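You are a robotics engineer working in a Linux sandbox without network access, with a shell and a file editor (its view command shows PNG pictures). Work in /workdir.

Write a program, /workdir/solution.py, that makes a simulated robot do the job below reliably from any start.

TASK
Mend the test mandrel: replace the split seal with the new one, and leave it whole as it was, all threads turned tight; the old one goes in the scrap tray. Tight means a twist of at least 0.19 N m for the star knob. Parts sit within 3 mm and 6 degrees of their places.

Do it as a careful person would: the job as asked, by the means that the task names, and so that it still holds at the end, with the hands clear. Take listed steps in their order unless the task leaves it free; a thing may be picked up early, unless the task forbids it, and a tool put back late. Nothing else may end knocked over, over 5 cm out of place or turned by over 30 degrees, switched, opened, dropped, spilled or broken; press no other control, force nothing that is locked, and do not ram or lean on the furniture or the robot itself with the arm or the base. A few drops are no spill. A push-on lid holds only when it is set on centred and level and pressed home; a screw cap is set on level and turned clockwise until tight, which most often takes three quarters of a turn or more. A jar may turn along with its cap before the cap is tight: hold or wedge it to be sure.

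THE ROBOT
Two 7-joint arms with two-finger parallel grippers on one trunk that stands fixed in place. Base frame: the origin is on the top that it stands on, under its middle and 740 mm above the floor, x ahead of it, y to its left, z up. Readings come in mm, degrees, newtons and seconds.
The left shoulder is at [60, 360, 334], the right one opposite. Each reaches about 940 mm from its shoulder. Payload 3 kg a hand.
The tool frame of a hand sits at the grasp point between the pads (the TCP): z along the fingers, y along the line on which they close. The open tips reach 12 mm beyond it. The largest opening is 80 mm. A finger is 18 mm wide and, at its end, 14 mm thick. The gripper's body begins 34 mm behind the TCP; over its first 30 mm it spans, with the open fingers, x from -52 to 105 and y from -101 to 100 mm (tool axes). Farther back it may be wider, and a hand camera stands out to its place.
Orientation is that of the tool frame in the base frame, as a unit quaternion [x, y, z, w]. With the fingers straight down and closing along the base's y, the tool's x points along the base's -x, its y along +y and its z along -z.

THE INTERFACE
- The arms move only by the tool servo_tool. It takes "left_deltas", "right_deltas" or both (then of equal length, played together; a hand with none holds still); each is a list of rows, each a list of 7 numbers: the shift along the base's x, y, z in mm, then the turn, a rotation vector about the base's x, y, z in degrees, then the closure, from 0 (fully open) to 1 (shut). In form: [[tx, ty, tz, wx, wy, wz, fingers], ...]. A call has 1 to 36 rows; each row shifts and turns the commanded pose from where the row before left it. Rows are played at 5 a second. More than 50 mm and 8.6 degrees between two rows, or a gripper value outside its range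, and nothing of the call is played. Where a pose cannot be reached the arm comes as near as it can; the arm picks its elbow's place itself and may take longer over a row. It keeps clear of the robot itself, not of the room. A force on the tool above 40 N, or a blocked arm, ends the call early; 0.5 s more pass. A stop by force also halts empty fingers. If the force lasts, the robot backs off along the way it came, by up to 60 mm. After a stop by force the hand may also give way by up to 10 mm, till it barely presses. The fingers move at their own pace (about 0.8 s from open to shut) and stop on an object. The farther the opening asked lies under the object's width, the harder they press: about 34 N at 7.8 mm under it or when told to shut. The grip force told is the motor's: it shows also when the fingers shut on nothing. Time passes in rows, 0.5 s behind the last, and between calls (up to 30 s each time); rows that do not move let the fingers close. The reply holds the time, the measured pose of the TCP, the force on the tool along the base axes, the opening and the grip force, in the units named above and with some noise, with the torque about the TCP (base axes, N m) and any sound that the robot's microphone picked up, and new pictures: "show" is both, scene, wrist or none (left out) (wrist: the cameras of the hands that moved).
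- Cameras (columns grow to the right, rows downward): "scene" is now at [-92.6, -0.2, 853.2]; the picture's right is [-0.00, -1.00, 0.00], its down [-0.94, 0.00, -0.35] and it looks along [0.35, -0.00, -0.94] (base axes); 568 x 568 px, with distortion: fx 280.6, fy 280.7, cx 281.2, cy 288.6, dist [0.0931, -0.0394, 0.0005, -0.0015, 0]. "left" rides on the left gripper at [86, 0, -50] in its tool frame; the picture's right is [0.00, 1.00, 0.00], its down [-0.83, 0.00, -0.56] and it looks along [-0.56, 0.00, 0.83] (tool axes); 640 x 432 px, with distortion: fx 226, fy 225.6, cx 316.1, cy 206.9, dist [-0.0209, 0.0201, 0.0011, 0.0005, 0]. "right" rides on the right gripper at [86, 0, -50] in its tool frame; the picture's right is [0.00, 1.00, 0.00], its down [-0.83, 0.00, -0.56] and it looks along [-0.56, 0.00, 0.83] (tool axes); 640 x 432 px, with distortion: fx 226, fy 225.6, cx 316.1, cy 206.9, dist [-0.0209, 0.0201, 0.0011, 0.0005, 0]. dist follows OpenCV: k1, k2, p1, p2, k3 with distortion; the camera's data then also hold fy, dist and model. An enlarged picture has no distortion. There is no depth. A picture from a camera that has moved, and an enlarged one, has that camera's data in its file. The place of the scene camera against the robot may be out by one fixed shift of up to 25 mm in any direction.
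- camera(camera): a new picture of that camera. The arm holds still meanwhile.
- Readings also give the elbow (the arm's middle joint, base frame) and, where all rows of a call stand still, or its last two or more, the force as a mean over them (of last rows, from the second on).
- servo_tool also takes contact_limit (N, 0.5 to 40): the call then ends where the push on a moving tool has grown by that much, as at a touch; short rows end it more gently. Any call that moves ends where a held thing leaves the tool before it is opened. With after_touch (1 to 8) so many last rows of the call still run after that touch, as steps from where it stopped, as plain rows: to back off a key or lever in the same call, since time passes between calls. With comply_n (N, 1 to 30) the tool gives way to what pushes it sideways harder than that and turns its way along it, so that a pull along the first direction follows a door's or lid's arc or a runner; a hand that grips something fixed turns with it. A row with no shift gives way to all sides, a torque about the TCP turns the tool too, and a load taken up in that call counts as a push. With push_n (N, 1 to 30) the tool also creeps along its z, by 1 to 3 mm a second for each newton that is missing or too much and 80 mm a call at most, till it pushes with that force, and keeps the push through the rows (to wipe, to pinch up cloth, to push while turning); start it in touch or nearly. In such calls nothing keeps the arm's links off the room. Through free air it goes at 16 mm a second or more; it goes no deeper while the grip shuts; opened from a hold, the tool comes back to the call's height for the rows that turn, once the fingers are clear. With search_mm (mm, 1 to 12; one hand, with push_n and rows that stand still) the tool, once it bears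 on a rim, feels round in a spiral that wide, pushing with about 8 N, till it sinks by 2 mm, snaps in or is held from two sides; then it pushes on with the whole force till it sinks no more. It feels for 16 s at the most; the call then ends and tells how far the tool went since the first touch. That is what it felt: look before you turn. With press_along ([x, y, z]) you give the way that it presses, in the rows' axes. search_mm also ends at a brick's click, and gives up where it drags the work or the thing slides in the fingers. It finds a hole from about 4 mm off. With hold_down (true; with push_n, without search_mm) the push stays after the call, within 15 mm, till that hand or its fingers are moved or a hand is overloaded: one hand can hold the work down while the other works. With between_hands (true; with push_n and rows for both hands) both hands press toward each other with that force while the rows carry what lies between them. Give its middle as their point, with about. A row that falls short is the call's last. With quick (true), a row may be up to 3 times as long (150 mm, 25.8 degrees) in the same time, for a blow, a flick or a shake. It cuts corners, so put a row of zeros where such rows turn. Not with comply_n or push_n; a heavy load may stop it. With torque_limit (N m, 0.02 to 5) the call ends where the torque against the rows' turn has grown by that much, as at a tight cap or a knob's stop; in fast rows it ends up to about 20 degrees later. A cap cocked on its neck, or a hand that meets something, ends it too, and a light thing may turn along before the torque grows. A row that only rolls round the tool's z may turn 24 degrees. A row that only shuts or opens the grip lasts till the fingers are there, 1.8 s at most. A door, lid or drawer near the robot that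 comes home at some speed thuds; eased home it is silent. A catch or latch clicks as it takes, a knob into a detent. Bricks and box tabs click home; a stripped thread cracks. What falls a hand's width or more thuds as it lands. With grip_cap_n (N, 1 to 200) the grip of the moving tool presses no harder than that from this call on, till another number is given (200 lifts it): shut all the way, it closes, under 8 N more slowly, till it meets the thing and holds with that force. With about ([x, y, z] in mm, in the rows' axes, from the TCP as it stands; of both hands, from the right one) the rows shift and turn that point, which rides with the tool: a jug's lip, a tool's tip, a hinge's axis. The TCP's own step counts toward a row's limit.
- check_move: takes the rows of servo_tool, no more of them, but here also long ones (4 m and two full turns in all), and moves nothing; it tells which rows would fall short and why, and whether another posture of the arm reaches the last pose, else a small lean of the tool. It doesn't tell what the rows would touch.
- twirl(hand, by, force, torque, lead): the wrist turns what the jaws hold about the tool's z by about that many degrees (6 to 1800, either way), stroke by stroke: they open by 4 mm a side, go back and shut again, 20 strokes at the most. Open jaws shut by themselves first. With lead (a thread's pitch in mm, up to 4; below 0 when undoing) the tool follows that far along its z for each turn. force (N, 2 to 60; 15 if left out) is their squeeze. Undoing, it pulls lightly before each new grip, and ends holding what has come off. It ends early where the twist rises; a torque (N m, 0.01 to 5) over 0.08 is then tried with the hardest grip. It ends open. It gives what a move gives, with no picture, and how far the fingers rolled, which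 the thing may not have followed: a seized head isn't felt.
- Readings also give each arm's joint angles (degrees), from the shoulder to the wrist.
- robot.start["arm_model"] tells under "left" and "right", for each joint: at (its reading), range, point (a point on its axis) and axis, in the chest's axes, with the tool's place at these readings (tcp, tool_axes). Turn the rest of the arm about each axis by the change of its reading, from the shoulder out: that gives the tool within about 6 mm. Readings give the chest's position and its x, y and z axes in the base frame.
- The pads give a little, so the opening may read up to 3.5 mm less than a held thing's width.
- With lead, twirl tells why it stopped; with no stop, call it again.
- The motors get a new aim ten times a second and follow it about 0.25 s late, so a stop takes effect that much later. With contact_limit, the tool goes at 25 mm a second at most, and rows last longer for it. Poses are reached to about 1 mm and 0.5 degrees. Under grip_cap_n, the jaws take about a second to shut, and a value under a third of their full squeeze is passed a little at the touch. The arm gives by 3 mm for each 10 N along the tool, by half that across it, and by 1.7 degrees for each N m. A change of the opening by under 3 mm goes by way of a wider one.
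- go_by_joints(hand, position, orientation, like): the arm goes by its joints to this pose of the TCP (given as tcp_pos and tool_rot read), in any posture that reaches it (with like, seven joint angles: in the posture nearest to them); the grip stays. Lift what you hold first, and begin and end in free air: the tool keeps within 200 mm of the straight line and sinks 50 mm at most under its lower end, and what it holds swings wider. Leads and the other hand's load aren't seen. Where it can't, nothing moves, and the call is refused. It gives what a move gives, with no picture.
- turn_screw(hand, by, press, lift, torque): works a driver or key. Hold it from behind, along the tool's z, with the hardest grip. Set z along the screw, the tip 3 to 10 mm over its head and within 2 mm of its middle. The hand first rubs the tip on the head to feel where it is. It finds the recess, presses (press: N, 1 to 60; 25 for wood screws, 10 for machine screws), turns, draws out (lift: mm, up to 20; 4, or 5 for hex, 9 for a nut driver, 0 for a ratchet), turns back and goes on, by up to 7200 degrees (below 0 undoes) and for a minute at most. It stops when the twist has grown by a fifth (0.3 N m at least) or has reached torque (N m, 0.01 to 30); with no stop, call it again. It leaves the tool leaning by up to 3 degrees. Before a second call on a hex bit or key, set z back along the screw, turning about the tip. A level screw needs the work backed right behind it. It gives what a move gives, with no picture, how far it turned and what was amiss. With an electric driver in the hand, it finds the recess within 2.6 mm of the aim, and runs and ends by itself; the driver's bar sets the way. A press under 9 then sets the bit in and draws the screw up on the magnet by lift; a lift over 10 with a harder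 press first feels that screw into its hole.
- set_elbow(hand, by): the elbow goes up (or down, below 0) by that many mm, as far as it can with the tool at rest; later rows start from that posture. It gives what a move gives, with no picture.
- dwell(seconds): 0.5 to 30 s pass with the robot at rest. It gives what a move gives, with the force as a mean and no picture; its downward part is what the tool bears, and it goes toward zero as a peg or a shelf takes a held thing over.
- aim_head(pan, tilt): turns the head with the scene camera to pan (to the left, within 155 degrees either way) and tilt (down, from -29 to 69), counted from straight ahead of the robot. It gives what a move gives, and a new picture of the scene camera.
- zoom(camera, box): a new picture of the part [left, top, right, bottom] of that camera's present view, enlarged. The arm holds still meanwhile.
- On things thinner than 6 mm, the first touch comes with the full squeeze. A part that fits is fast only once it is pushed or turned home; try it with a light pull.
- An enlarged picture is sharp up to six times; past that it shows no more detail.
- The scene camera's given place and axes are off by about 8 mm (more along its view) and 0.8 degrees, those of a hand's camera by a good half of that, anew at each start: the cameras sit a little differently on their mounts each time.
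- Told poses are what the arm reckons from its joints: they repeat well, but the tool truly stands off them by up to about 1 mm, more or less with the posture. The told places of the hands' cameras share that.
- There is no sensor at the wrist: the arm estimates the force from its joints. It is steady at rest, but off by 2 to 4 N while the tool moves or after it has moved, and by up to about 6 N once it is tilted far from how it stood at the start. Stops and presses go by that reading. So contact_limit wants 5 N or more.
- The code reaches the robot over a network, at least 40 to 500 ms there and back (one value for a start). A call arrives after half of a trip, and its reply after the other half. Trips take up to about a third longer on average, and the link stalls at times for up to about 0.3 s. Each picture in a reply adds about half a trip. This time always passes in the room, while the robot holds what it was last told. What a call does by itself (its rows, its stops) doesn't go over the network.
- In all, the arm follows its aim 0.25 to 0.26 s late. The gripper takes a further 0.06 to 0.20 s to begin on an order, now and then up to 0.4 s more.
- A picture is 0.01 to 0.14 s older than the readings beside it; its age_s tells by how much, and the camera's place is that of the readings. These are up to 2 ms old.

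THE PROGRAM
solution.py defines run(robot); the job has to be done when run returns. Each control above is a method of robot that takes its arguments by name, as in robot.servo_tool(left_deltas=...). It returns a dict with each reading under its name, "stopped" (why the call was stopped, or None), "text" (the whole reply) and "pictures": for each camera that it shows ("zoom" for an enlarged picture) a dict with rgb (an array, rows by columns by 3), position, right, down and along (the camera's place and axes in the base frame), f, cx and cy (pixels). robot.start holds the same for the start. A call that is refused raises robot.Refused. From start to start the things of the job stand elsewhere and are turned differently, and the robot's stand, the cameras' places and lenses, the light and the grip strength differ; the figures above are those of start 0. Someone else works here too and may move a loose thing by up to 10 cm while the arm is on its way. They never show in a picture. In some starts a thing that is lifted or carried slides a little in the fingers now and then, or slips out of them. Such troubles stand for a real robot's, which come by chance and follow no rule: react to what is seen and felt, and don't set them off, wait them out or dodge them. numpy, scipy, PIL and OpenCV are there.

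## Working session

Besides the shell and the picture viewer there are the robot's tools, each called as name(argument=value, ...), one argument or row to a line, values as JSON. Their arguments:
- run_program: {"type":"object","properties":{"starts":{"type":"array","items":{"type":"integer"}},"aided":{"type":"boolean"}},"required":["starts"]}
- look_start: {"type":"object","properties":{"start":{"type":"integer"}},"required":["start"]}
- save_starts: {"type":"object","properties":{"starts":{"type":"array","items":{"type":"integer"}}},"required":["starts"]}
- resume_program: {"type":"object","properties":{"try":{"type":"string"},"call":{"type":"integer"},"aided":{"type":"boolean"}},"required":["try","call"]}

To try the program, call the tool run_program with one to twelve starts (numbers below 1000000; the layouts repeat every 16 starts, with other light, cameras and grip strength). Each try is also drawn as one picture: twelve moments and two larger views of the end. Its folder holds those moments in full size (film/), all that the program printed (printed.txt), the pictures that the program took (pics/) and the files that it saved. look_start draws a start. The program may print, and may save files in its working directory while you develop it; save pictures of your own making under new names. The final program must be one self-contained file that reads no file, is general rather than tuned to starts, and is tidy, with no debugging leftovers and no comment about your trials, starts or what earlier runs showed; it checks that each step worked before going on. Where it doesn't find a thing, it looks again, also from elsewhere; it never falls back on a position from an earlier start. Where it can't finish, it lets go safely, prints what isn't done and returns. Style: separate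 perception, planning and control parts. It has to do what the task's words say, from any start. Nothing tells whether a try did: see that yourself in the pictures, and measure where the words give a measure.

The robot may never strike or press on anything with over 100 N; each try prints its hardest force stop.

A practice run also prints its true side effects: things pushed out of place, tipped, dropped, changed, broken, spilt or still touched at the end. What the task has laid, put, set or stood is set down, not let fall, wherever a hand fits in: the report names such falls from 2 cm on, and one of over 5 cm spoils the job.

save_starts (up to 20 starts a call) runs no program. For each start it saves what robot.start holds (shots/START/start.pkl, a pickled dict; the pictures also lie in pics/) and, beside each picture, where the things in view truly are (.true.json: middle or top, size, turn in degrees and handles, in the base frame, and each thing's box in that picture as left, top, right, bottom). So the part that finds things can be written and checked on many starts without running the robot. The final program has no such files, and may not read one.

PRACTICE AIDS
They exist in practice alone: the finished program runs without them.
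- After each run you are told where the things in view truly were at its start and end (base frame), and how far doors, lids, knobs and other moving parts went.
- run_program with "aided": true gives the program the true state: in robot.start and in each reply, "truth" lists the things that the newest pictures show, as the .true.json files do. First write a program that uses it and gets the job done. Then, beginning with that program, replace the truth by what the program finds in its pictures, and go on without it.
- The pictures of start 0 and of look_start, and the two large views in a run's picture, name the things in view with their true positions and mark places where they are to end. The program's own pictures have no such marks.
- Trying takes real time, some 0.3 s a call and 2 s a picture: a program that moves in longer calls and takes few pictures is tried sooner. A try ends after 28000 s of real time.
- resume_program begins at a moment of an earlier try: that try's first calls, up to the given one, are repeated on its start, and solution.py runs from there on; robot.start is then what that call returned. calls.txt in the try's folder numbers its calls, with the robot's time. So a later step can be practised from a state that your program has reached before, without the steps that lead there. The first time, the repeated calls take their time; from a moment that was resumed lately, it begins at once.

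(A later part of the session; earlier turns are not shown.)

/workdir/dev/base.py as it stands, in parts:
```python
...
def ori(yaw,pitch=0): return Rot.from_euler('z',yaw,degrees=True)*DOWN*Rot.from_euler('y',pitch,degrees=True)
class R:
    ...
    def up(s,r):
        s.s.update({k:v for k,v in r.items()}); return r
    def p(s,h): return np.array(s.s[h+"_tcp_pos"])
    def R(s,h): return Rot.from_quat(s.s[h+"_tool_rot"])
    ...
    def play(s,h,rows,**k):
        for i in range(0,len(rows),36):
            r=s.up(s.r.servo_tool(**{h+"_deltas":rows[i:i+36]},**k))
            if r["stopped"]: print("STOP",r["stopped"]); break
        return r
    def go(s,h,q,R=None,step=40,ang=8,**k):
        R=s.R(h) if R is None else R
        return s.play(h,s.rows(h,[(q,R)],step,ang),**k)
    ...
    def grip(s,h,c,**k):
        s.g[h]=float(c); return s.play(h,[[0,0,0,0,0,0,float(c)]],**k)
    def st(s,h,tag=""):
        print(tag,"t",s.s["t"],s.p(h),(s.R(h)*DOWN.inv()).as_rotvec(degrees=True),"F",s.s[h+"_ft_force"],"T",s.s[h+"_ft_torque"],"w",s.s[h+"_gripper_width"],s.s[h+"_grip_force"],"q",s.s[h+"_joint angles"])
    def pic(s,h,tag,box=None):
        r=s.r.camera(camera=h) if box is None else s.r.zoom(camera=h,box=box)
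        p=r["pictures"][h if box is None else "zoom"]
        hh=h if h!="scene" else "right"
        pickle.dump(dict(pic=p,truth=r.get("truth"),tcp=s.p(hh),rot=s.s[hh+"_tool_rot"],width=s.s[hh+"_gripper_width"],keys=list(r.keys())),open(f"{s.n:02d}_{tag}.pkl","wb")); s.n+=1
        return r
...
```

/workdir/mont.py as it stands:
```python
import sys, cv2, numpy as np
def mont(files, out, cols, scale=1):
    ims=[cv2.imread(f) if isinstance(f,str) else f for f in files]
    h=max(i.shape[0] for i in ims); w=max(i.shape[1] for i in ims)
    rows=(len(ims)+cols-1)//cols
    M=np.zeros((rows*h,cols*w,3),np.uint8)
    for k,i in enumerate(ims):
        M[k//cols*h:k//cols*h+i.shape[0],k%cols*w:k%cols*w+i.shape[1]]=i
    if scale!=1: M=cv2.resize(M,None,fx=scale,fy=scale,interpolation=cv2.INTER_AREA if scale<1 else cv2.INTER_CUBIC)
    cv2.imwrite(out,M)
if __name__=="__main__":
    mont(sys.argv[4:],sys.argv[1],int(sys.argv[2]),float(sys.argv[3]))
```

run_program(
  starts=[2],
  aided=true,
)

```text
start 2: the program ran to its end; ended at 126 s after 27 calls; force stops 0; side effects: none; picture: runs/006_start2/film.png
truly, at the start (base frame, mm): distance sleeve middle [195.0, 80.0, 45.0], turned -90.0 degrees; backing ring middle [195.0, 80.0, 60.0], turned -90.0 degrees; seal middle [334.0, 93.0, 8.0], turned -49.0 degrees; pressure ring middle [195.0, 80.0, 88.0], turned -90.0 degrees; star knob middle [195.0, 80.0, 109.0], turned -90.0 degrees; split seal middle [195.0, 80.0, 73.0], turned -90.0 degrees; scrap top [195.0, -170.0, 4.0], turned -90.0 degrees; mandrel leaflet middle [502.0, 197.0, 133.0], turned -94.0 degrees
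truly, at the end (base frame, mm): distance sleeve middle [195.0, 80.0, 45.0], turned -90.0 degrees; backing ring middle [195.0, 80.0, 60.0], turned -90.0 degrees; seal middle [334.0, 93.0, 8.0], turned -49.0 degrees; pressure ring middle [195.0, 80.0, 88.0], turned -90.0 degrees; star knob middle [195.0, 80.0, 113.0], turned -89.0 degrees; split seal middle [195.0, 80.0, 73.0], turned -90.0 degrees; scrap top [195.0, -170.0, 4.0], turned -90.0 degrees; seal tray middle [205.0, 320.0, 11.0], turned -90.0 degrees; scrap tray middle [195.0, -170.0, 11.0], turned -90.0 degrees; mandrel leaflet middle [502.0, 197.0, 133.0], turned -94.0 degrees
t 57.5 [194.9  79.5 118.6] [  0.     0.13 -89.84] F [-0.4, 0.6, 0.3] T [-0.23, 0.12, -0.06] w 68.3 0.0 q [0.9, 25.3, 66.9, 142.6, -43.3, 34.8, -166.8]
[{'name': 'star knob', 'centre': [195.0, 80.0, 110.0], 'size': [46.0, 46.0, 26.0], 'yaw': -89.0, 'tilt': 0, 'foot_top_z': [97.0, 124.0]}]
t: 91.2
left_tcp_pos: [331.0, 600.9, 450.7]
left_tool_rot: [-0.341, 0.94, -0.001, -0.001]
left_ft_force: [-0.5, 0.5, 0.3]
left_mean force: [-0.83, 0.7, 0.63]
left_ft_torque: [-0.15, -0.07, 0.05]
left_gripper_width: 79.9
left_grip_force: 0.0
left_joint angles: [-18.7, -37.8, -17.3, 134.8, -10.5, 81.9, 8.8]
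left_elbow: [-72.0, 341.1, 632.1]
right_tcp_pos: [195.0, 80.2, 120.1]
right_tool_rot: [0.705, 0.709, 0.0, 0.0]
right_ft_force: [0.5, 1.2, 1.5]
right_mean force: [0.63, 1.35, 1.48]
right_ft_torque: [-0.12, 0.08, 0.11]
right_gripper_width: 68.3
right_grip_force: 0.1
right_joint angles: [-0.6, 27.0, 68.6, 142.1, -45.4, 36.4, -165.5]
right_elbow: [230.8, -284.9, 602.0]
chest position: [-0.0, -0.0, 333.9]
chest axes: [[1.0, 0.0, 0.0], [0.0, 1.0, 0.0], [0.0, 0.0, 1.0]]
fingers rolled: -360.0
strokes: 3
 t 91.2 [195.   80.2 120.1] [  0.     0.   -89.68] F [0.5, 1.2, 1.5] T [-0.12, 0.08, 0.11] w 68.3 0.1 q [-0.6, 27.0, 68.6, 142.1, -45.4, 36.4, -165.5]
[{'name': 'star knob', 'centre': [195.0, 80.0, 112.0], 'size': [46.0, 46.0, 26.0], 'yaw': -89.0, 'tilt': 0, 'foot_top_z': [99.0, 125.0]}]
t: 125.5
left_tcp_pos: [330.9, 600.9, 450.7]
left_tool_rot: [-0.341, 0.94, -0.001, -0.001]
left_ft_force: [-1.3, 0.5, 0.7]
left_mean force: [-1.36, 0.42, 0.53]
left_ft_torque: [-0.07, -0.11, 0.03]
left_gripper_width: 79.9
left_grip_force: 0.0
left_joint angles: [-18.8, -37.8, -17.3, 134.8, -10.4, 81.9, 8.8]
left_elbow: [-72.0, 341.1, 632.1]
right_tcp_pos: [194.9, 80.4, 121.7]
right_tool_rot: [0.704, 0.71, 0.002, 0.003]
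right_ft_force: [-0.8, 1.2, -0.5]
right_mean force: [-0.81, 1.11, -0.52]
right_ft_torque: [-0.25, -0.01, 0.08]
right_gripper_width: 68.3
right_grip_force: 0.2
right_joint angles: [-1.7, 27.7, 69.7, 142.0, -46.9, 37.2, -164.5]
right_elbow: [234.0, -288.0, 601.0]
chest position: [-0.0, -0.0, 333.9]
chest axes: [[1.0, 0.0, 0.0], [0.0, 1.0, 0.0], [0.0, 0.0, 1.0]]
fingers rolled: -360.0
strokes: 3
 t 125.5 [194.9  80.4 121.7] [  0.25  -0.38 -89.51] F [-0.8, 1.2, -0.5] T [-0.25, -0.01, 0.08] w 68.3 0.2 q [-1.7, 27.7, 69.7, 142.0, -46.9, 37.2, -164.5]
[{'name': 'star knob', 'centre': [195.0, 80.0, 113.0], 'size': [46.0, 46.0, 26.0], 'yaw': -89.0, 'tilt': 0, 'foot_top_z': [100.0, 127.0]}]
```

```bash
cd /workdir; D=runs/006_start2; grep -vE '^(left_|right_|chest|t:)' $D/printed.txt | cut -c1-420 | head -24; ls $D $D/pics | tr '\n' ' '; cat $D/calls.txt | cut -c1-150 | head -30; python3 mont.py pics/m.png 2 1 $(ls $D/pics/*.png | grep -v 000_ | grep -v scene| head -6)
```

```text
 t 1.0 [543.9 308.2 400.3] [0.11 0.   0.11] F [-0.7, 0.4, 0.6] T [-0.07, -0.09, -0.04] w 79.9 0.1 q [4.2, -12.9, 1.7, 122.8, 0.3, 70.1, 5.9]
 t 4.5 [331.  600.9 450.5] [-0.12  0.12 39.88] F [-0.7, 0.2, -0.6] T [-0.03, 0.0, -0.02] w 79.9 0.1 q [-18.7, -37.7, -17.3, 134.8, -10.5, 81.9, 8.8]
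 t 5.5 [554.5 -76.1 400.4] [ 0.   -0.11  0.  ] F [0.6, 1.4, -0.1] T [-0.13, 0.15, 0.01] w 79.9 0.0 q [25.2, 1.6, 4.7, 106.4, -0.2, 71.9, 29.9]
 t 7.6 [299.3   0.4 399.9] [ 0.   33.83 -0.12] F [-0.5, 1.0, 0.7] T [0.09, -0.19, 0.12] w 79.9 0.0 q [32.1, -8.4, 12.2, 117.6, 24.6, 96.1, 41.0]
dict_keys(['stopped', 'text', 'taken', 'truth', 'pictures']) taken
 t 10.1 [195.8  79.9 199.9] [-0.11  0.11  0.11] F [0.4, 2.6, 0.9] T [-0.26, -0.04, 0.18] w 79.9 0.0 q [39.4, -3.3, 33.7, 143.8, 3.0, 39.1, 70.6]
 t 10.9 [194.6  80.8 199.7] [-0.11  0.23  0.11] F [0.8, 1.4, 0.6] T [-0.23, -0.08, 0.13] w 79.9 0.1 q [39.4, -3.2, 33.7, 143.7, 3.1, 39.2, 70.6]
 t 12.0 [194.9  79.4 150.1] [0.11 0.   0.11] F [1.1, 1.2, 0.5] T [-0.21, 0.2, 0.02] w 79.9 0.0 q [39.1, 4.5, 33.3, 145.2, -4.9, 31.0, 76.4]
dict_keys(['stopped', 'text', '1.54 times; it has an f, cx and cy of its own', 'truth', 'pictures']) 1.54 times; it has an f, cx and cy of its own {'position': array([109. ,  78.6, 201.4]), 'right': array([-0.,  1.,  0.]), 'down': array([0.83, 0.  , 0.56]), 'along': array([ 0.56,  0.  , -0.83]), 'f': 348.7, 'cx': 314.1, 'cy': 197.7, 'age_s': 0.046}
 t 15.5 [194.6  79.5 149.6] [ 0.25 -0.13 90.16] F [0.9, 0.4, 3.8] T [-0.09, 0.19, 0.02] w 79.9 0.1 q [32.9, 5.0, 39.3, 145.3, -5.9, 30.8, -13.0]
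 t 19.3 [195.   79.3 149.7] [ -0.     0.18 180.  ] F [-0.8, 1.2, 1.6] T [-0.13, -0.05, 0.01] w 79.9 0.0 q [25.6, 5.7, 46.4, 145.1, -8.1, 31.4, -101.3]
 t 22.6 [195.1  80.  149.9] [-0.13  0.13 89.35] F [0.2, 1.7, 0.9] T [-0.28, 0.06, 0.17] w 79.9 0.1 q [33.4, 5.1, 38.8, 144.9, -6.3, 31.3, -12.0]
 t 24.0 [195.3  80.9 117. ] [-0.25  0.13 90.16] F [0.3, 1.1, 1.5] T [-0.17, 0.04, 0.03] w 79.9 0.0 q [35.2, 11.3, 35.7, 144.6, -14.8, 27.1, -6.6]
fingers rolled: -360.0
strokes: 4
 t 57.5 [194.9  79.5 118.6] [  0.     0.13 -89.84] F [-0.4, 0.6, 0.3] T [-0.23, 0.12, -0.06] w 68.3 0.0 q [0.9, 25.3, 66.9, 142.6, -43.3, 34.8, -166.8]
[{'name': 'star knob', 'centre': [195.0, 80.0, 110.0], 'size': [46.0, 46.0, 26.0], 'yaw': -89.0, 'tilt': 0, 'foot_top_z': [97.0, 124.0]}]
fingers rolled: -360.0
strokes: 3
 t 91.2 [195.   80.2 120.1] [  0.     0.   -89.68] F [0.5, 1.2, 1.5] T [-0.12, 0.08, 0.11] w 68.3 0.1 q [-0.6, 27.0, 68.6, 142.1, -45.4, 36.4, -165.5]
[{'name': 'star knob', 'centre': [195.0, 80.0, 112.0], 'size': [46.0, 46.0, 26.0], 'yaw': -89.0, 'tilt': 0, 'foot_top_z': [99.0, 125.0]}]
fingers rolled: -360.0
strokes: 3
 t 125.5 [194.9  80.4 121.7] [  0.25  -0.38 -89.51] F [-0.8, 1.2, -0.5] T [-0.25, -0.01, 0.08] w 68.3 0.2 q [-1.7, 27.7, 69.7, 142.0, -46.9, 37.2, -164.5]
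runs/006_start2: 00_over.pkl 01_scene.pkl 02_k0.pkl 03_k0z.pkl 04_k90.pkl 05_k90z.pkl 06_scene.pkl 07_k180.pkl 08_kgrip.pkl 09_tw.pkl 10_tw.pkl 11_tw.pkl 12_scene.pkl calls.txt film film.png pics printed.txt solution.py  runs/006_start2/pics: 000_left.json 000_left.png 000_right.json 000_right.png 000_scene.json 000_scene.png 006_right.json 006_right.png 007_scene.json 007_scene.png 011_right.json 011_right.png 012_zoom.json 012_zoom.png 015_right.json 015_right.png 016_zoom.json 016_zoom.png 017_scene.json 017_scene.png 019_right.json 019_right.png 023_right.json 023_right.png 026_right.json 026_right.png 029_right.json 029_right.png 032_right.json 032_right.png 033_scene.json 033_scene.png 1 1.0 s servo_tool
2 4.5 s servo_tool
3 5.5 s servo_tool
4 7.6 s servo_tool
5 7.7 s camera
6 8.0 s camera
7 10.1 s servo_tool
8 10.9 s servo_tool
9 12.0 s servo_tool
10 12.2 s camera
11 12.4 s zoom
12 15.5 s servo_tool
13 15.7 s camera
14 15.9 s zoom
15 16.1 s camera
16 19.3 s servo_tool
17 19.4 s camera
18 22.6 s servo_tool
19 24.0 s servo_tool
20 24.2 s camera
21 57.5 s twirl
22 57.6 s camera
23 91.2 s twirl
24 91.4 s camera
25 125.5 s twirl
26 125.6 s camera
27 125.8 s camera
```

View /workdir/pics/m.png

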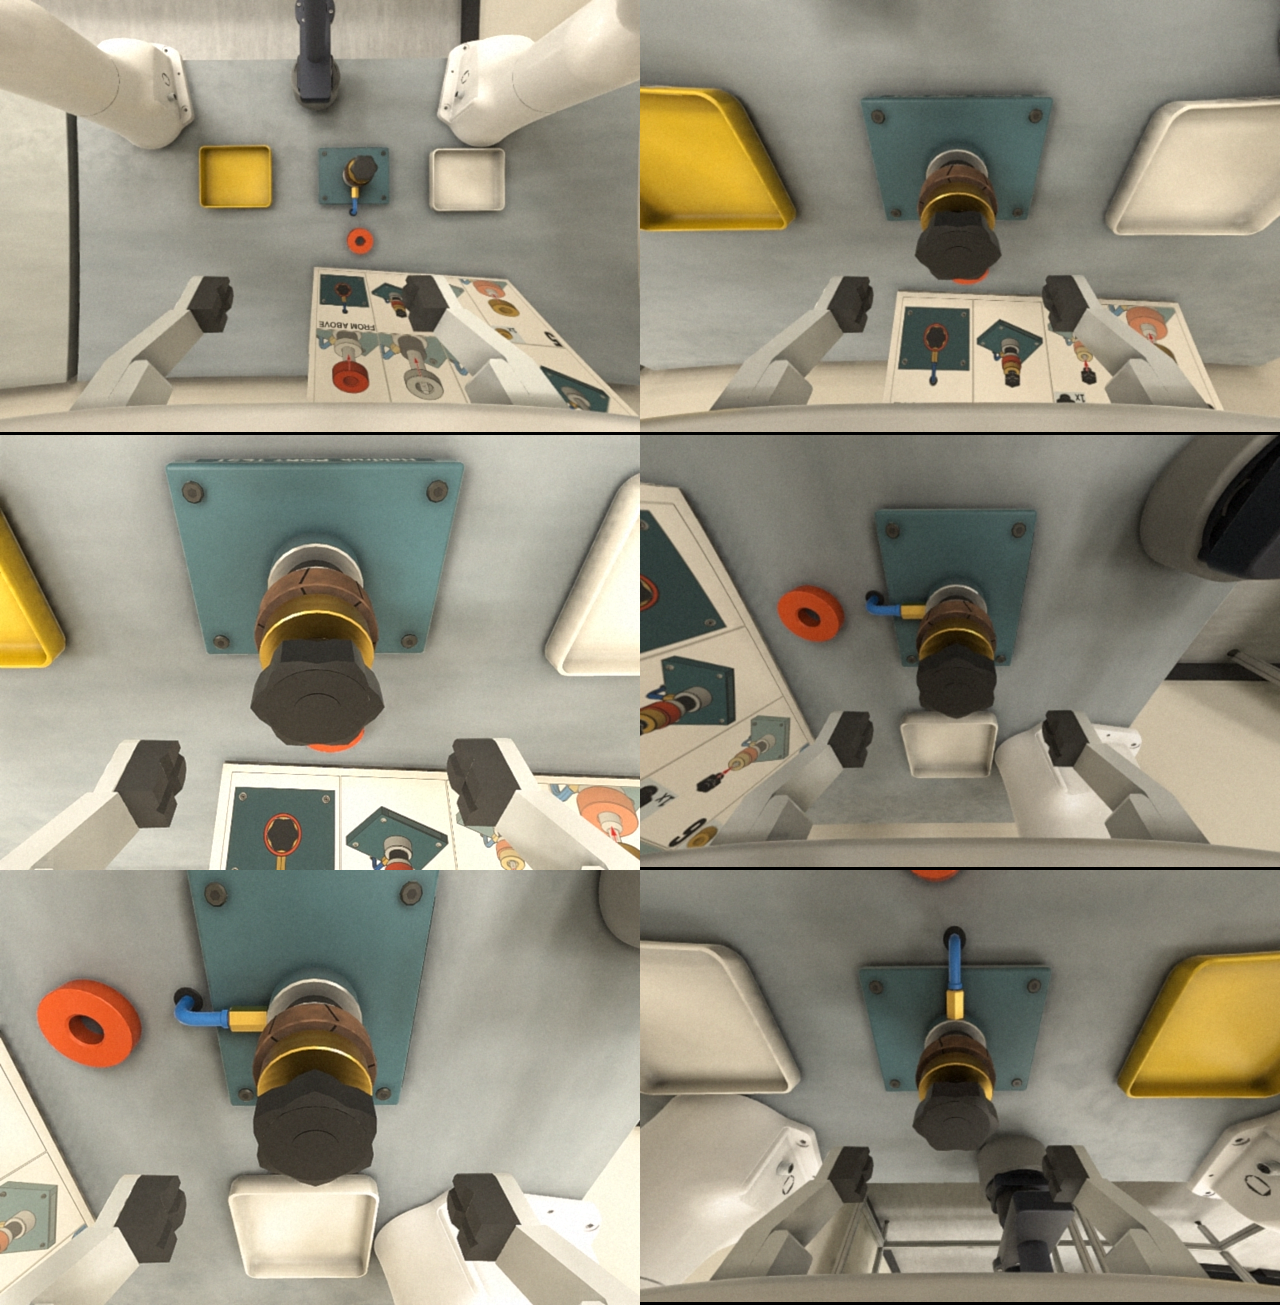

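```bash
cd /workdir; cat > dev/e2.py <<'E'
def short(r): return " | ".join(l for l in r["text"].split("\n") if not l.startswith(("left_","right_","chest","head")))
def run(robot):
    b=R(robot)
    b.up(robot.dwell(seconds=0.5))
    h="right"
    b.g[h]=1-68.3/80
    for i in range(4):
        r=b.up(robot.twirl(hand="right",by=-360,force=25,lead=-1.5)); print(short(r)); b.st("right")
        r=b.pic("right","tw"); print([t for t in r["truth"] if t["name"]=="star knob"])
        if b.s["right_grip_force"]>1: break
    b.g[h]=1.0
    b.go(h,b.p(h)+[0,0,50],step=10); b.st(h)
    b.go(h,b.p(h),ori(180)); b.go(h,[195,80,170],ori(90)); b.st(h)
    b.pic(h,"held"); b.pic(h,"heldz",[200,130,440,400])
    b.pic("scene","scene",[220,220,380,430])
    for i in range(4):
        b.play(h,[[0,0,0,0,0,0,1.0]]); b.st(h,"zero")
    for i in range(4):
        b.play(h,[[0.3,0,0,0,0,0,1.0]]); b.st(h,"+.3x")
    for i in range(4):
        b.play(h,[[0,0.3,0,0,0,0,1.0]]); b.st(h,"+.3y")
    for i in range(4):
        b.go(h,[195,80,170],ori(90)); b.st(h,"go")
    for i in range(2):
        b.up(robot.dwell(seconds=1)); b.st(h,"dw")
E
cat dev/base.py dev/e2.py > solution.py
```

```text
(no output)
```

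resume_program(
  try="runs/006_start2",
  call=25,
  aided=true,
)

```text
start 2: the program ran to its end; ended at 253 s after 31 calls; force stops 0; side effects: tm knob is still touched; picture: runs/007_start2/film.png
truly, at the start (base frame, mm): distance sleeve middle [195.0, 80.0, 45.0], turned -90.0 degrees; backing ring middle [195.0, 80.0, 60.0], turned -90.0 degrees; seal middle [334.0, 93.0, 8.0], turned -49.0 degrees; pressure ring middle [195.0, 80.0, 88.0], turned -90.0 degrees; star knob middle [195.0, 80.0, 109.0], turned -90.0 degrees; split seal middle [195.0, 80.0, 73.0], turned -90.0 degrees; scrap top [195.0, -170.0, 4.0], turned -90.0 degrees; mandrel leaflet middle [502.0, 197.0, 133.0], turned -94.0 degrees
truly, at the end (base frame, mm): distance sleeve middle [195.0, 80.0, 45.0], turned -90.0 degrees; backing ring middle [195.0, 80.0, 60.0], turned -90.0 degrees; seal middle [334.0, 93.0, 8.0], turned -49.0 degrees; pressure ring middle [195.0, 80.0, 88.0], turned -90.0 degrees; star knob middle [195.0, 81.0, 160.0], turned 91.0 degrees; split seal middle [195.0, 80.0, 73.0], turned -90.0 degrees; scrap top [195.0, -170.0, 4.0], turned -90.0 degrees; seal tray middle [205.0, 320.0, 11.0], turned -90.0 degrees; scrap tray middle [195.0, -170.0, 11.0], turned -90.0 degrees; mandrel leaflet middle [502.0, 197.0, 133.0], turned -94.0 degrees
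, -14.6, 95.8, 143.9, 25.0, 37.2, -34.9]
zero t 237.9 [194.5  80.2 170.2] [ 0.25  0.   89.84] F [-0.1, -1.0, 1.0] T [0.06, 0.0, 0.21] w 45.2 30.3 q [-20.7, -14.6, 95.8, 143.9, 25.0, 37.2, -34.9]
zero t 238.8 [194.5  80.2 170.2] [ 0.25  0.   89.84] F [0.0, -1.0, 1.0] T [0.04, 0.0, 0.23] w 45.2 30.9 q [-20.7, -14.6, 95.8, 143.9, 25.0, 37.2, -34.9]
+.3x t 239.7 [194.5  80.2 170.2] [ 0.25  0.   89.84] F [0.0, -0.8, 1.0] T [0.03, 0.01, 0.22] w 45.2 30.6 q [-20.7, -14.6, 95.8, 143.9, 25.0, 37.2, -34.9]
+.3x t 240.5 [195.6  80.  170.5] [ 0.25  0.   89.84] F [0.1, -0.9, 1.0] T [0.07, 0.03, 0.13] w 45.2 30.6 q [-20.8, -14.6, 95.8, 143.8, 24.9, 37.2, -34.9]
+.3x t 241.4 [195.7  80.  170.5] [ 0.25  0.   89.84] F [-0.1, -0.7, 0.7] T [0.07, -0.01, 0.16] w 45.2 30.6 q [-20.8, -14.6, 95.8, 143.8, 25.0, 37.2, -34.9]
+.3x t 242.2 [195.6  80.  170.5] [ 0.25  0.   89.84] F [0.1, -0.7, 0.7] T [0.09, 0.0, 0.13] w 45.2 30.6 q [-20.8, -14.6, 95.8, 143.8, 25.0, 37.2, -34.9]
+.3y t 243.2 [196.   80.5 170.4] [ 0.25  0.   89.84] F [-0.3, -0.3, 1.2] T [0.05, 0.03, 0.12] w 45.2 30.7 q [-21.2, -14.7, 96.2, 143.7, 25.0, 37.2, -35.0]
+.3y t 244.1 [196.3  80.7 170.5] [ 0.25  0.   89.84] F [0.2, -1.0, 1.4] T [0.02, 0.01, 0.17] w 45.2 30.7 q [-21.4, -14.7, 96.3, 143.7, 25.0, 37.2, -35.0]
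+.3y t 244.9 [196.3  80.7 170.5] [ 0.25  0.   89.84] F [-0.1, -1.0, 1.4] T [-0.01, 0.0, 0.15] w 45.2 31.1 q [-21.4, -14.7, 96.3, 143.7, 25.0, 37.3, -35.0]
+.3y t 245.8 [196.3  80.7 170.5] [ 0.25  0.   89.84] F [0.0, -0.9, 1.3] T [-0.02, 0.0, 0.13] w 45.2 30.8 q [-21.4, -14.7, 96.3, 143.7, 25.0, 37.3, -35.0]
go t 246.7 [194.8  80.6 170.1] [-0.25 -0.   90.32] F [0.6, -1.1, 1.4] T [0.15, 0.14, 0.12] w 45.2 30.5 q [-21.1, -15.0, 96.3, 143.6, 24.7, 37.4, -34.9]
go t 247.5 [195.8  79.9 170.2] [ 0.25  0.   89.84] F [-0.3, -0.8, 1.7] T [-0.08, 0.11, 0.23] w 45.2 30.9 q [-21.0, -14.6, 95.9, 143.8, 24.9, 37.1, -34.9]
go t 248.4 [194.1  79.7 169.9] [ 0.25  0.   89.84] F [-0.3, -0.7, 0.9] T [0.01, 0.03, 0.14] w 45.2 30.8 q [-20.6, -14.6, 95.7, 143.9, 25.0, 37.1, -34.8]
go t 249.2 [194.7  80.8 169.9] [-0.38  0.   89.84] F [-0.7, -1.1, 0.4] T [0.09, 0.04, 0.09] w 45.2 30.8 q [-21.2, -15.1, 96.4, 143.6, 24.8, 37.4, -34.6]
dw t 250.9 [194.8  80.8 169.9] [-0.38  0.   89.84] F [-0.6, -0.9, 0.1] T [0.04, 0.02, 0.16] w 45.2 30.9 q [-21.2, -15.1, 96.4, 143.6, 24.8, 37.4, -34.6]
dw t 252.6 [194.8  80.8 169.9] [-0.38  0.   89.84] F [-0.6, -0.9, 0.2] T [0.05, 0.0, 0.19] w 45.2 30.4 q [-21.2, -15.1, 96.4, 143.6, 24.8, 37.4, -34.6]
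```

```bash
cd /workdir; D=runs/007_start2; cut -c1-260 $D/printed.txt | head -16; python3 mont.py pics/m.png 2 1 $(ls $D/pics/*.png | tail -4)
```

```text
t: 160.4 | fingers rolled: -360.0 | strokes: 3
 t 160.4 [194.9  79.8 123.5] [  0.89   0.13 -89.11] F [0.6, -0.1, -0.4] T [-0.09, 0.17, 0.16] w 68.6 0.1 q [-3.0, 28.0, 70.9, 142.4, -47.9, 37.1, -164.2]
[{'name': 'star knob', 'centre': [195.0, 80.0, 115.0], 'size': [46.0, 46.0, 26.0], 'yaw': -88.0, 'tilt': 0, 'foot_top_z': [102.0, 128.0]}]
t: 194.6 | fingers rolled: -360.0 | strokes: 3
 t 194.6 [194.9  80.3 125.7] [  0.38   0.51 -88.7 ] F [1.3, 0.5, 0.2] T [-0.11, 0.14, 0.2] w 68.3 0.1 q [-4.3, 29.2, 72.1, 142.2, -48.2, 38.0, -164.8]
[{'name': 'star knob', 'centre': [195.0, 80.0, 116.0], 'size': [46.0, 46.0, 26.0], 'yaw': -88.0, 'tilt': 0, 'foot_top_z': [103.0, 130.0]}]
t: 226.6 | fingers rolled: -360.0 | strokes: 3 | stopped: it has come off its thread and is still held
 t 226.6 [195.4  80.  132.7] [ -0.13   0.89 -88.54] F [0.2, -1.3, -1.4] T [0.2, 0.1, 0.09] w 45.5 24.3 q [-6.8, 30.2, 74.8, 142.0, -47.9, 39.7, -165.4]
[{'name': 'star knob', 'centre': [195.0, 80.0, 123.0], 'size': [46.0, 46.0, 26.0], 'yaw': -88.0, 'tilt': 0, 'foot_top_z': [110.0, 136.0]}]
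 t 228.5 [195.1  79.7 182.6] [ -0.13   0.89 -88.54] F [0.4, 1.6, -1.6] T [-0.2, 0.05, 0.0] w 45.2 30.9 q [-18.9, 29.6, 89.7, 142.0, -42.1, 46.1, -168.8]
 t 234.6 [194.5  80.2 170.3] [ 0.25 -0.   90.16] F [0.0, -0.2, 1.2] T [0.0, -0.02, 0.11] w 45.2 30.2 q [-20.7, -14.5, 95.8, 143.9, 24.9, 37.1, -35.2]
zero t 236.2 [194.5  80.2 170.2] [ 0.25  0.   89.84] F [0.1, -1.0, 1.3] T [0.02, 0.01, 0.21] w 45.2 29.8 q [-20.7, -14.7, 95.8, 143.9, 25.0, 37.2, -34.9]
zero t 237.1 [194.5  80.2 170.2] [ 0.25  0.   89.84] F [-0.1, -1.0, 1.1] T [0.05, 0.01, 0.22] w 45.2 30.5 q [-20.7, -14.6, 95.8, 143.9, 25.0, 37.2, -34.9]
zero t 237.9 [194.5  80.2 170.2] [ 0.25  0.   89.84] F [-0.1, -1.0, 1.0] T [0.06, 0.0, 0.21] w 45.2 30.3 q [-20.7, -14.6, 95.8, 143.9, 25.0, 37.2, -34.9]
zero t 238.8 [194.5  80.2 170.2] [ 0.25  0.   89.84] F [0.0, -1.0, 1.0] T [0.04, 0.0, 0.23] w 45.2 30.9 q [-20.7, -14.6, 95.8, 143.9, 25.0, 37.2, -34.9]
+.3x t 239.7 [194.5  80.2 170.2] [ 0.25  0.   89.84] F [0.0, -0.8, 1.0] T [0.03, 0.01, 0.22] w 45.2 30.6 q [-20.7, -14.6, 95.8, 143.9, 25.0, 37.2, -34.9]
```

View /workdir/pics/m.png

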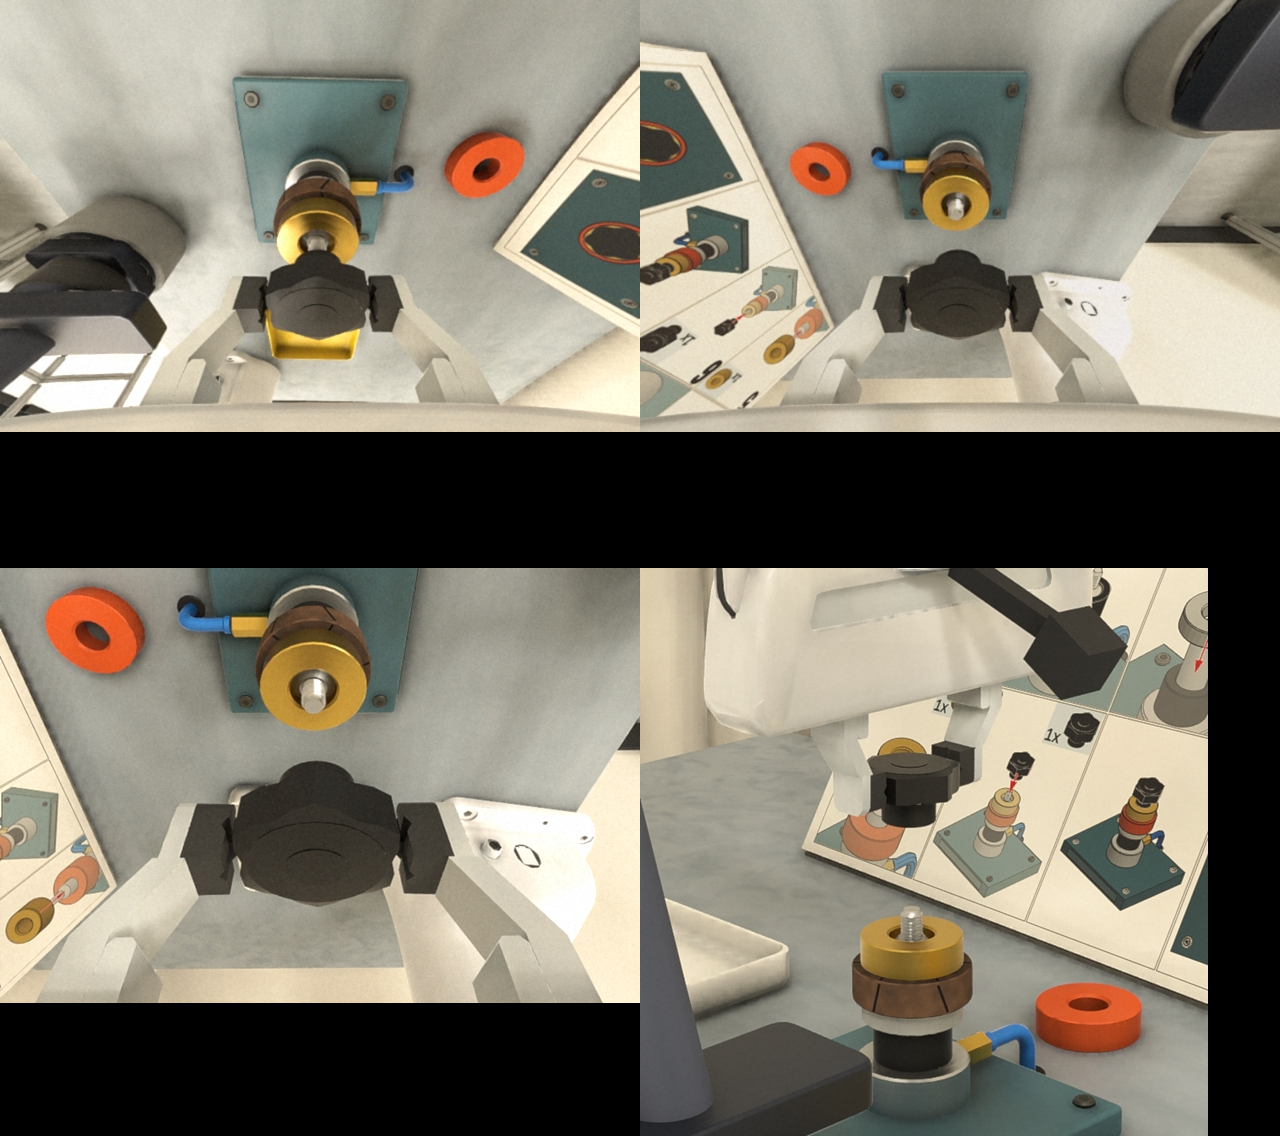

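```bash
cd /workdir; grep -n twirl runs/007_start2/calls.txt; tail -22 runs/007_start2/calls.txt | head -4; cat > dev/e3.py <<'E'
def short(r): return " | ".join(l for l in r["text"].split("\n") if not l.startswith(("left_","right_","chest","head")))
def run(robot):
    b=R(robot)
    b.up(robot.dwell(seconds=0.5))
    h="right"; b.g[h]=1.0; O=ori(90); M=[195,80]
    def tr(r): print("   ",[(t["name"],t["centre"],t["tilt"]) for t in r["truth"] if t["name"] in("star knob","pressure ring","seal","split seal")])
    def put(xy,z,tag):
        b.go(h,[*xy,170],O); b.go(h,[*xy,z+12],O,step=25)
        r=b.go(h,[*xy,z-4],O,step=1.5,contact_limit=5); b.st(h,"put "+tag)
        b.grip(h,0.1); b.go(h,[*xy,z+45],O,step=15); tr(b.pic(h,tag+"_down")); b.pic(h,tag+"_downz",[220,120,420,300]); b.go(h,[*xy,170],O)
    def get(xy,z,tag):
        b.g[h]=0.0
        b.go(h,[*xy,170],O); b.go(h,[*xy,z+40],O,step=25); b.pic(h,tag+"_prez",[200,130,440,330]); b.go(h,[*xy,z],O,step=10)
        b.grip(h,1); b.st(h,"got "+tag); b.go(h,[*xy,z+50],O,step=8);b.go(h,[*xy,170],O); b.st(h,"up "+tag)
        tr(b.pic(h,tag+"_held")); b.pic(h,tag+"_heldz",[220,210,420,370])
    def thread(z,tag):
        b.go(h,[*M,170],O); b.go(h,[*M,128],O,step=15); b.pic(h,tag+"_overz",[220,170,420,370])
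        r=b.go(h,[*M,z-4],O,step=2,contact_limit=6); b.st(h,"thread "+tag)
    put([300,-50],22,"knob")
    get(M,95,"ring"); put([320,-140],14,"ring")
    get(M,79,"old"); b.pic("scene","post",[250,330,340,420]); put([215,-150],18,"old")
    b.go(h,[*M,170],O);b.go(h,[*M,140],O); b.pic(h,"post");b.pic(h,"postz",[250,150,390,290])
    get([334,93],14,"new"); thread(79,"new"); b.grip(h,0.1); b.go(h,[*M,140],O,step=15); tr(b.pic(h,"newon",[220,150,420,300]))
    b.go(h,[*M,170],O)
    get([320,-140],14,"ring2"); thread(95,"ring"); b.grip(h,0.1); b.go(h,[*M,140],O,step=15); tr(b.pic(h,"ringon",[220,150,420,300]))
    b.go(h,[*M,170],O)
    get([300,-50],22,"knob2")
    b.go(h,[*M,170],O); b.go(h,[*M,138],O,step=15); b.pic(h,"knob_overz",[220,170,420,370])
    r=b.go(h,[*M,118],O,step=1,contact_limit=6); b.st(h,"knob touch")
    tr(b.pic("scene","touch",[240,280,350,400]))
    for i in range(8):
        r=b.up(robot.twirl(hand="right",by=360,force=25,lead=1.5,torque=0.3)); print(short(r)); b.st("right")
        tr(b.pic("right","tw"))
        if r["stopped"]: break
    b.grip(h,0); b.go(h,b.p(h)+[0,0,50]);tr(b.pic("scene","end",[240,280,350,400]))
E
cat dev/base.py dev/e3.py > solution.py
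```

```text
21:21 57.5 s twirl
23:23 91.2 s twirl
25:25 125.5 s twirl
27:27 160.4 s twirl
29:29 194.6 s twirl
31:31 226.6 s twirl
35 234.6 s servo_tool
36 234.8 s camera
37 235.0 s zoom
38 235.2 s zoom
```

resume_program(
  try="runs/007_start2",
  call=35,
  aided=true,
)

```text
start 2: the program ran to its end; ended at 569 s after 113 calls; force stops 1, the hardest at 47 N; side effects: none; picture: runs/008_start2/film.png
truly, at the start (base frame, mm): distance sleeve middle [195.0, 80.0, 45.0], turned -90.0 degrees; backing ring middle [195.0, 80.0, 60.0], turned -90.0 degrees; seal middle [334.0, 93.0, 8.0], turned -49.0 degrees; pressure ring middle [195.0, 80.0, 88.0], turned -90.0 degrees; star knob middle [195.0, 80.0, 109.0], turned -90.0 degrees; split seal middle [195.0, 80.0, 73.0], turned -90.0 degrees; scrap top [195.0, -170.0, 4.0], turned -90.0 degrees; mandrel leaflet middle [502.0, 197.0, 133.0], turned -94.0 degrees
truly, at the end (base frame, mm): distance sleeve middle [195.0, 80.0, 45.0], turned -90.0 degrees; backing ring middle [195.0, 80.0, 60.0], turned -90.0 degrees; seal middle [195.0, 80.0, 73.0], turned -45.0 degrees; pressure ring middle [334.0, -140.0, 7.0], turned -89.0 degrees; star knob middle [195.0, 80.0, 109.0], turned 55.0 degrees; split seal middle [264.0, -150.0, 12.0], turned -90.0 degrees; scrap top [244.0, -170.0, 4.0], turned -90.0 degrees; seal tray middle [205.0, 320.0, 11.0], turned -90.0 degrees; scrap tray middle [244.0, -170.0, 11.0], turned -90.0 degrees; mandrel leaflet middle [507.0, 198.0, 133.0], turned -93.0 degrees
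.68] F [0.6, 0.1, 1.7] T [0.0, 0.11, -0.06] w 68.3 0.1 q [-36.6, -21.2, 114.1, 143.4, 36.2, 32.9, -42.2]
    [('seal', [195.0, 80.0, 73.0], 0), ('pressure ring', [334.0, -140.0, 7.0], 0), ('star knob', [195.0, 80.0, 115.0], 0), ('split seal', [264.0, -150.0, 12.0], 0)]
t: 451.2 | stops so far: 1, the hardest at 47 N | fingers rolled: 360.0 | strokes: 3
 t 451.2 [194.9  79.3 123.1] [-0.51  0.13 90.81] F [-0.1, 1.4, 0.0] T [-0.12, 0.05, 0.15] w 68.3 0.1 q [-37.4, -21.4, 114.8, 143.1, 36.5, 33.4, -43.6]
    [('seal', [195.0, 80.0, 73.0], 0), ('pressure ring', [334.0, -140.0, 7.0], 0), ('star knob', [195.0, 80.0, 113.0], 0), ('split seal', [264.0, -150.0, 12.0], 0)]
t: 484.5 | stops so far: 1, the hardest at 47 N | fingers rolled: 360.0 | strokes: 3
 t 484.5 [194.9  80.1 122. ] [-0.76  0.76 90.65] F [2.2, -0.3, 0.8] T [-0.05, 0.29, 0.07] w 68.6 0.1 q [-41.3, -19.3, 118.3, 143.0, 32.4, 32.7, -40.6]
    [('seal', [195.0, 80.0, 73.0], 0), ('pressure ring', [334.0, -140.0, 7.0], 0), ('star knob', [195.0, 80.0, 112.0], 0), ('split seal', [264.0, -150.0, 12.0], 0)]
t: 519.0 | stops so far: 1, the hardest at 47 N | fingers rolled: 360.0 | strokes: 4
 t 519.0 [195.3  80.  120.7] [ 0.13  1.15 90.4 ] F [1.1, 0.8, 1.0] T [-0.08, 0.14, 0.15] w 68.6 0.1 q [-45.1, -17.7, 121.6, 143.1, 30.6, 32.1, -39.5]
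    [('seal', [195.0, 80.0, 73.0], 0), ('pressure ring', [334.0, -140.0, 7.0], 0), ('star knob', [195.0, 80.0, 110.0], 0), ('split seal', [264.0, -150.0, 12.0], 0)]
t: 552.5 | stops so far: 1, the hardest at 47 N | fingers rolled: 360.0 | strokes: 4
 t 552.5 [195.4  79.9 120.5] [-0.    1.53 90.48] F [0.0, -1.2, -1.1] T [0.2, 0.12, 0.09] w 68.6 0.0 q [-44.0, -18.5, 120.5, 142.8, 31.7, 32.8, -40.3]
    [('seal', [195.0, 80.0, 73.0], 0), ('pressure ring', [334.0, -140.0, 7.0], 0), ('star knob', [195.0, 80.0, 109.0], 0), ('split seal', [264.0, -150.0, 12.0], 0)]
t: 566.6 | stops so far: 1, the hardest at 47 N | fingers rolled: 21.0 | strokes: 2 | stopped: the twist at the wrist rose to the torque asked for
 t 566.6 [195.3  79.8 120.3] [-0.24  1.55 56.46] F [0.0, 0.7, -0.1] T [-0.11, 0.01, 0.01] w 69.3 0.1 q [-38.0, -23.1, 114.9, 142.0, 39.6, 35.7, -12.0]
    [('seal', [195.0, 80.0, 73.0], 0), ('pressure ring', [334.0, -140.0, 7.0], 0), ('star knob', [195.0, 80.0, 109.0], 0), ('split seal', [264.0, -150.0, 12.0], 0)]
    [('seal', [195.0, 80.0, 73.0], 0), ('pressure ring', [334.0, -140.0, 7.0], 0), ('star knob', [195.0, 80.0, 109.0], 0), ('split seal', [264.0, -150.0, 12.0], 0)]
```

```bash
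cd /workdir; D=$(ls -d runs/* | tail -1); sed 's/ q \[.*//' $D/printed.txt | cut -c1-230 | head -32; ls $D/*.pkl | xargs -n1 basename | tr '\n' ' '; cat > dev/show.py <<'E'
import sys,pickle,cv2,os
sys.path.insert(0,'/workdir')
from mont import mont
ims=[]
for f in sys.argv[3:]:
    im=cv2.cvtColor(pickle.load(open(f,'rb'))['pic']['rgb'],cv2.COLOR_RGB2BGR)[:432]
    cv2.putText(im,os.path.basename(f),(5,20),0,0.6,(255,0,255),2); ims.append(im)
mont(ims,'/workdir/pics/m.png',int(sys.argv[1]),float(sys.argv[2]))
E
python3 dev/show.py 3 0.7 $D/*knob_downz* $D/*ring_heldz* $D/*ring_downz* $D/*old_heldz* $D/*old_downz* $D/*postz* $D/*new_heldz* $D/*new_overz* $D/*newon* $D/*knob_overz* $D/*touch* $D/*_end*
```

```text
STOP stopped in row 10 (right hand): the force on the tool changed by as much as was asked; the commanded pose now lies on the row's line, as far along as the tool got
put knob t 242.2 [300.8 -49.1  23.2] [-0.13  0.25 90.  ] F [0.9, 0.9, 1.6] T [-0.08, 0.1, 0.16] w 45.2 30.6
    [('seal', [334.0, 93.0, 8.0], 0), ('pressure ring', [195.0, 80.0, 88.0], 0), ('star knob', [301.0, -49.0, 13.0], 0), ('split seal', [195.0, 80.0, 73.0], 0)]
got ring t 253.5 [195.5  80.   94.5] [ 0.13 -0.13 90.  ] F [1.2, 0.1, 1.2] T [-0.07, 0.12, 0.27] w 45.5 30.6
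up ring t 256.4 [194.7  80.8 170.2] [ 0.13 -0.13 90.  ] F [-1.8, 0.7, -3.3] T [-0.24, -0.2, 0.04] w 45.5 31.3
    [('seal', [334.0, 93.0, 8.0], 0), ('pressure ring', [195.0, 81.0, 164.0], 0), ('star knob', [301.0, -49.0, 13.0], 0), ('split seal', [195.0, 80.0, 73.0], 0)]
STOP stopped in row 11 (right hand): the force on the tool changed by as much as was asked; the commanded pose now lies on the row's line, as far along as the tool got
put ring t 263.9 [ 320.8 -139.6   14.2] [-0.25  0.13 89.84] F [-0.7, -0.2, -1.1] T [0.09, -0.21, 0.11] w 45.5 30.6
    [('seal', [334.0, 93.0, 8.0], 0), ('pressure ring', [321.0, -140.0, 7.0], 0), ('star knob', [301.0, -49.0, 13.0], 0), ('split seal', [195.0, 80.0, 73.0], 0)]
got old t 275.8 [194.9  80.2  79.2] [-0.13 -0.25 89.84] F [1.6, 2.7, 0.7] T [-0.42, 0.12, 0.07] w 53.5 31.1
up old t 278.9 [195.6  79.8 170.9] [ 0.38 -0.   90.32] F [0.1, 0.8, 0.2] T [-0.1, 0.09, -0.18] w 53.5 30.6
    [('seal', [334.0, 93.0, 8.0], 0), ('pressure ring', [321.0, -140.0, 7.0], 0), ('star knob', [301.0, -49.0, 13.0], 0), ('split seal', [195.0, 80.0, 165.0], 1)]
STOP stopped in row 10 (right hand): the force on the tool changed by as much as was asked; the commanded pose now lies on the row's line, as far along as the tool got
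put old t 286.4 [ 215.1 -149.7   18.4] [ 0.25 -0.13 90.  ] F [-0.2, -1.2, 1.6] T [0.12, 0.15, 0.03] w 53.5 30.8
    [('seal', [334.0, 93.0, 8.0], 0), ('pressure ring', [321.0, -140.0, 7.0], 0), ('star knob', [301.0, -49.0, 13.0], 0), ('split seal', [223.0, -150.0, 12.0], 0)]
got new t 301.3 [333.4  92.7  14.6] [-0.25  0.13 90.  ] F [0.4, 0.4, 1.6] T [-0.1, 0.16, 0.07] w 52.5 31.2
up new t 304.6 [333.9  92.1 170.9] [ 0.25 -0.25 90.  ] F [-1.3, 0.1, 0.7] T [-0.13, -0.13, -0.04] w 52.5 31.0
    [('seal', [334.0, 92.0, 164.0], 1), ('pressure ring', [321.0, -140.0, 7.0], 0), ('star knob', [301.0, -49.0, 13.0], 0), ('split seal', [223.0, -150.0, 12.0], 0)]
STOP stopped in row 15 (right hand): the force on the tool changed by as much as was asked; the commanded pose now lies on the row's line, as far along as the tool got
thread new t 311.7 [194.9  80.8 102.3] [-0. -0. 90.] F [-0.3, 0.8, 2.2] T [-0.14, -0.09, 0.18] w 52.5 30.2
    [('seal', [195.0, 80.0, 73.0], 0), ('pressure ring', [321.0, -140.0, 7.0], 0), ('star knob', [301.0, -49.0, 13.0], 0), ('split seal', [223.0, -150.0, 12.0], 0)]
STOP stopped in row 4 (right hand): the force on the tool passed its limit at 47 N (the readings are from after the stop); the commanded pose is now the measured one
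got ring2 t 322.6 [ 320.5 -139.7   33.4] [ 1.27  1.53 90.15] F [-1.8, 0.2, 9.3] T [0.03, 0.12, -0.01] w 0.0 22.3
up ring2 t 325.6 [ 319.  -140.5  170.5] [ 0.13  0.13 89.84] F [1.8, 1.0, -0.6] T [-0.14, 0.23, 0.04] w 0.0 21.5
    [('seal', [195.0, 80.0, 73.0], 0), ('pressure ring', [334.0, -140.0, 7.0], 0), ('star knob', [301.0, -49.0, 13.0], 0), ('split seal', [264.0, -150.0, 12.0], 0)]
STOP stopped in row 8 (right hand): the force on the tool changed by as much as was asked; the commanded pose now lies on the row's line, as far along as the tool got
thread ring t 331.8 [195.2  79.6 118.4] [-0.   -0.13 90.16] F [1.1, 1.6, 1.2] T [-0.21, 0.15, 0.11] w 0.0 22.6
    [('seal', [195.0, 80.0, 73.0], 0), ('pressure ring', [334.0, -140.0, 7.0], 0), ('star knob', [301.0, -49.0, 13.0], 0), ('split seal', [264.0, -150.0, 12.0], 0)]
got knob2 t 342.6 [299.6 -50.2  21.8] [-0.13  0.25 89.84] F [0.8, 1.4, -0.1] T [-0.21, 0.11, 0.06] w 45.2 31.2
up knob2 t 346.0 [300.1 -50.2 169.9] [-0.    0.13 90.  ] F [0.1, 0.9, -0.8] T [-0.11, 0.01, -0.06] w 45.2 31.0
    [('seal', [195.0, 80.0, 73.0], 0), ('pressure ring', [334.0, -140.0, 7.0], 0), ('star knob', [300.0, -49.0, 161.0], 0), ('split seal', [264.0, -150.0, 12.0], 0)]
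STOP stopped in row 13 (right hand): the force on the tool changed by as much as was asked; the commanded pose now lies on the row's line, as far along as the tool got
00_knob_down.pkl 01_knob_downz.pkl 02_ring_prez.pkl 03_ring_held.pkl 04_ring_heldz.pkl 05_ring_down.pkl 06_ring_downz.pkl 07_old_prez.pkl 08_old_held.pkl 09_old_heldz.pkl 10_post.pkl 11_old_down.pkl 12_old_downz.pkl 13_post.pkl 14_postz.pkl 15_new_prez.pkl 16_new_held.pkl 17_new_heldz.pkl 18_new_overz.pkl 19_newon.pkl 20_ring2_prez.pkl 21_ring2_held.pkl 22_ring2_heldz.pkl 23_ring_overz.pkl 24_ringon.pkl 25_knob2_prez.pkl 26_knob2_held.pkl 27_knob2_heldz.pkl 28_knob_overz.pkl 29_touch.pkl 30_tw.pkl 31_tw.pkl 32_tw.pkl 33_tw.pkl 34_tw.pkl 35_tw.pkl 36_tw.pkl 37_end.pkl 
```

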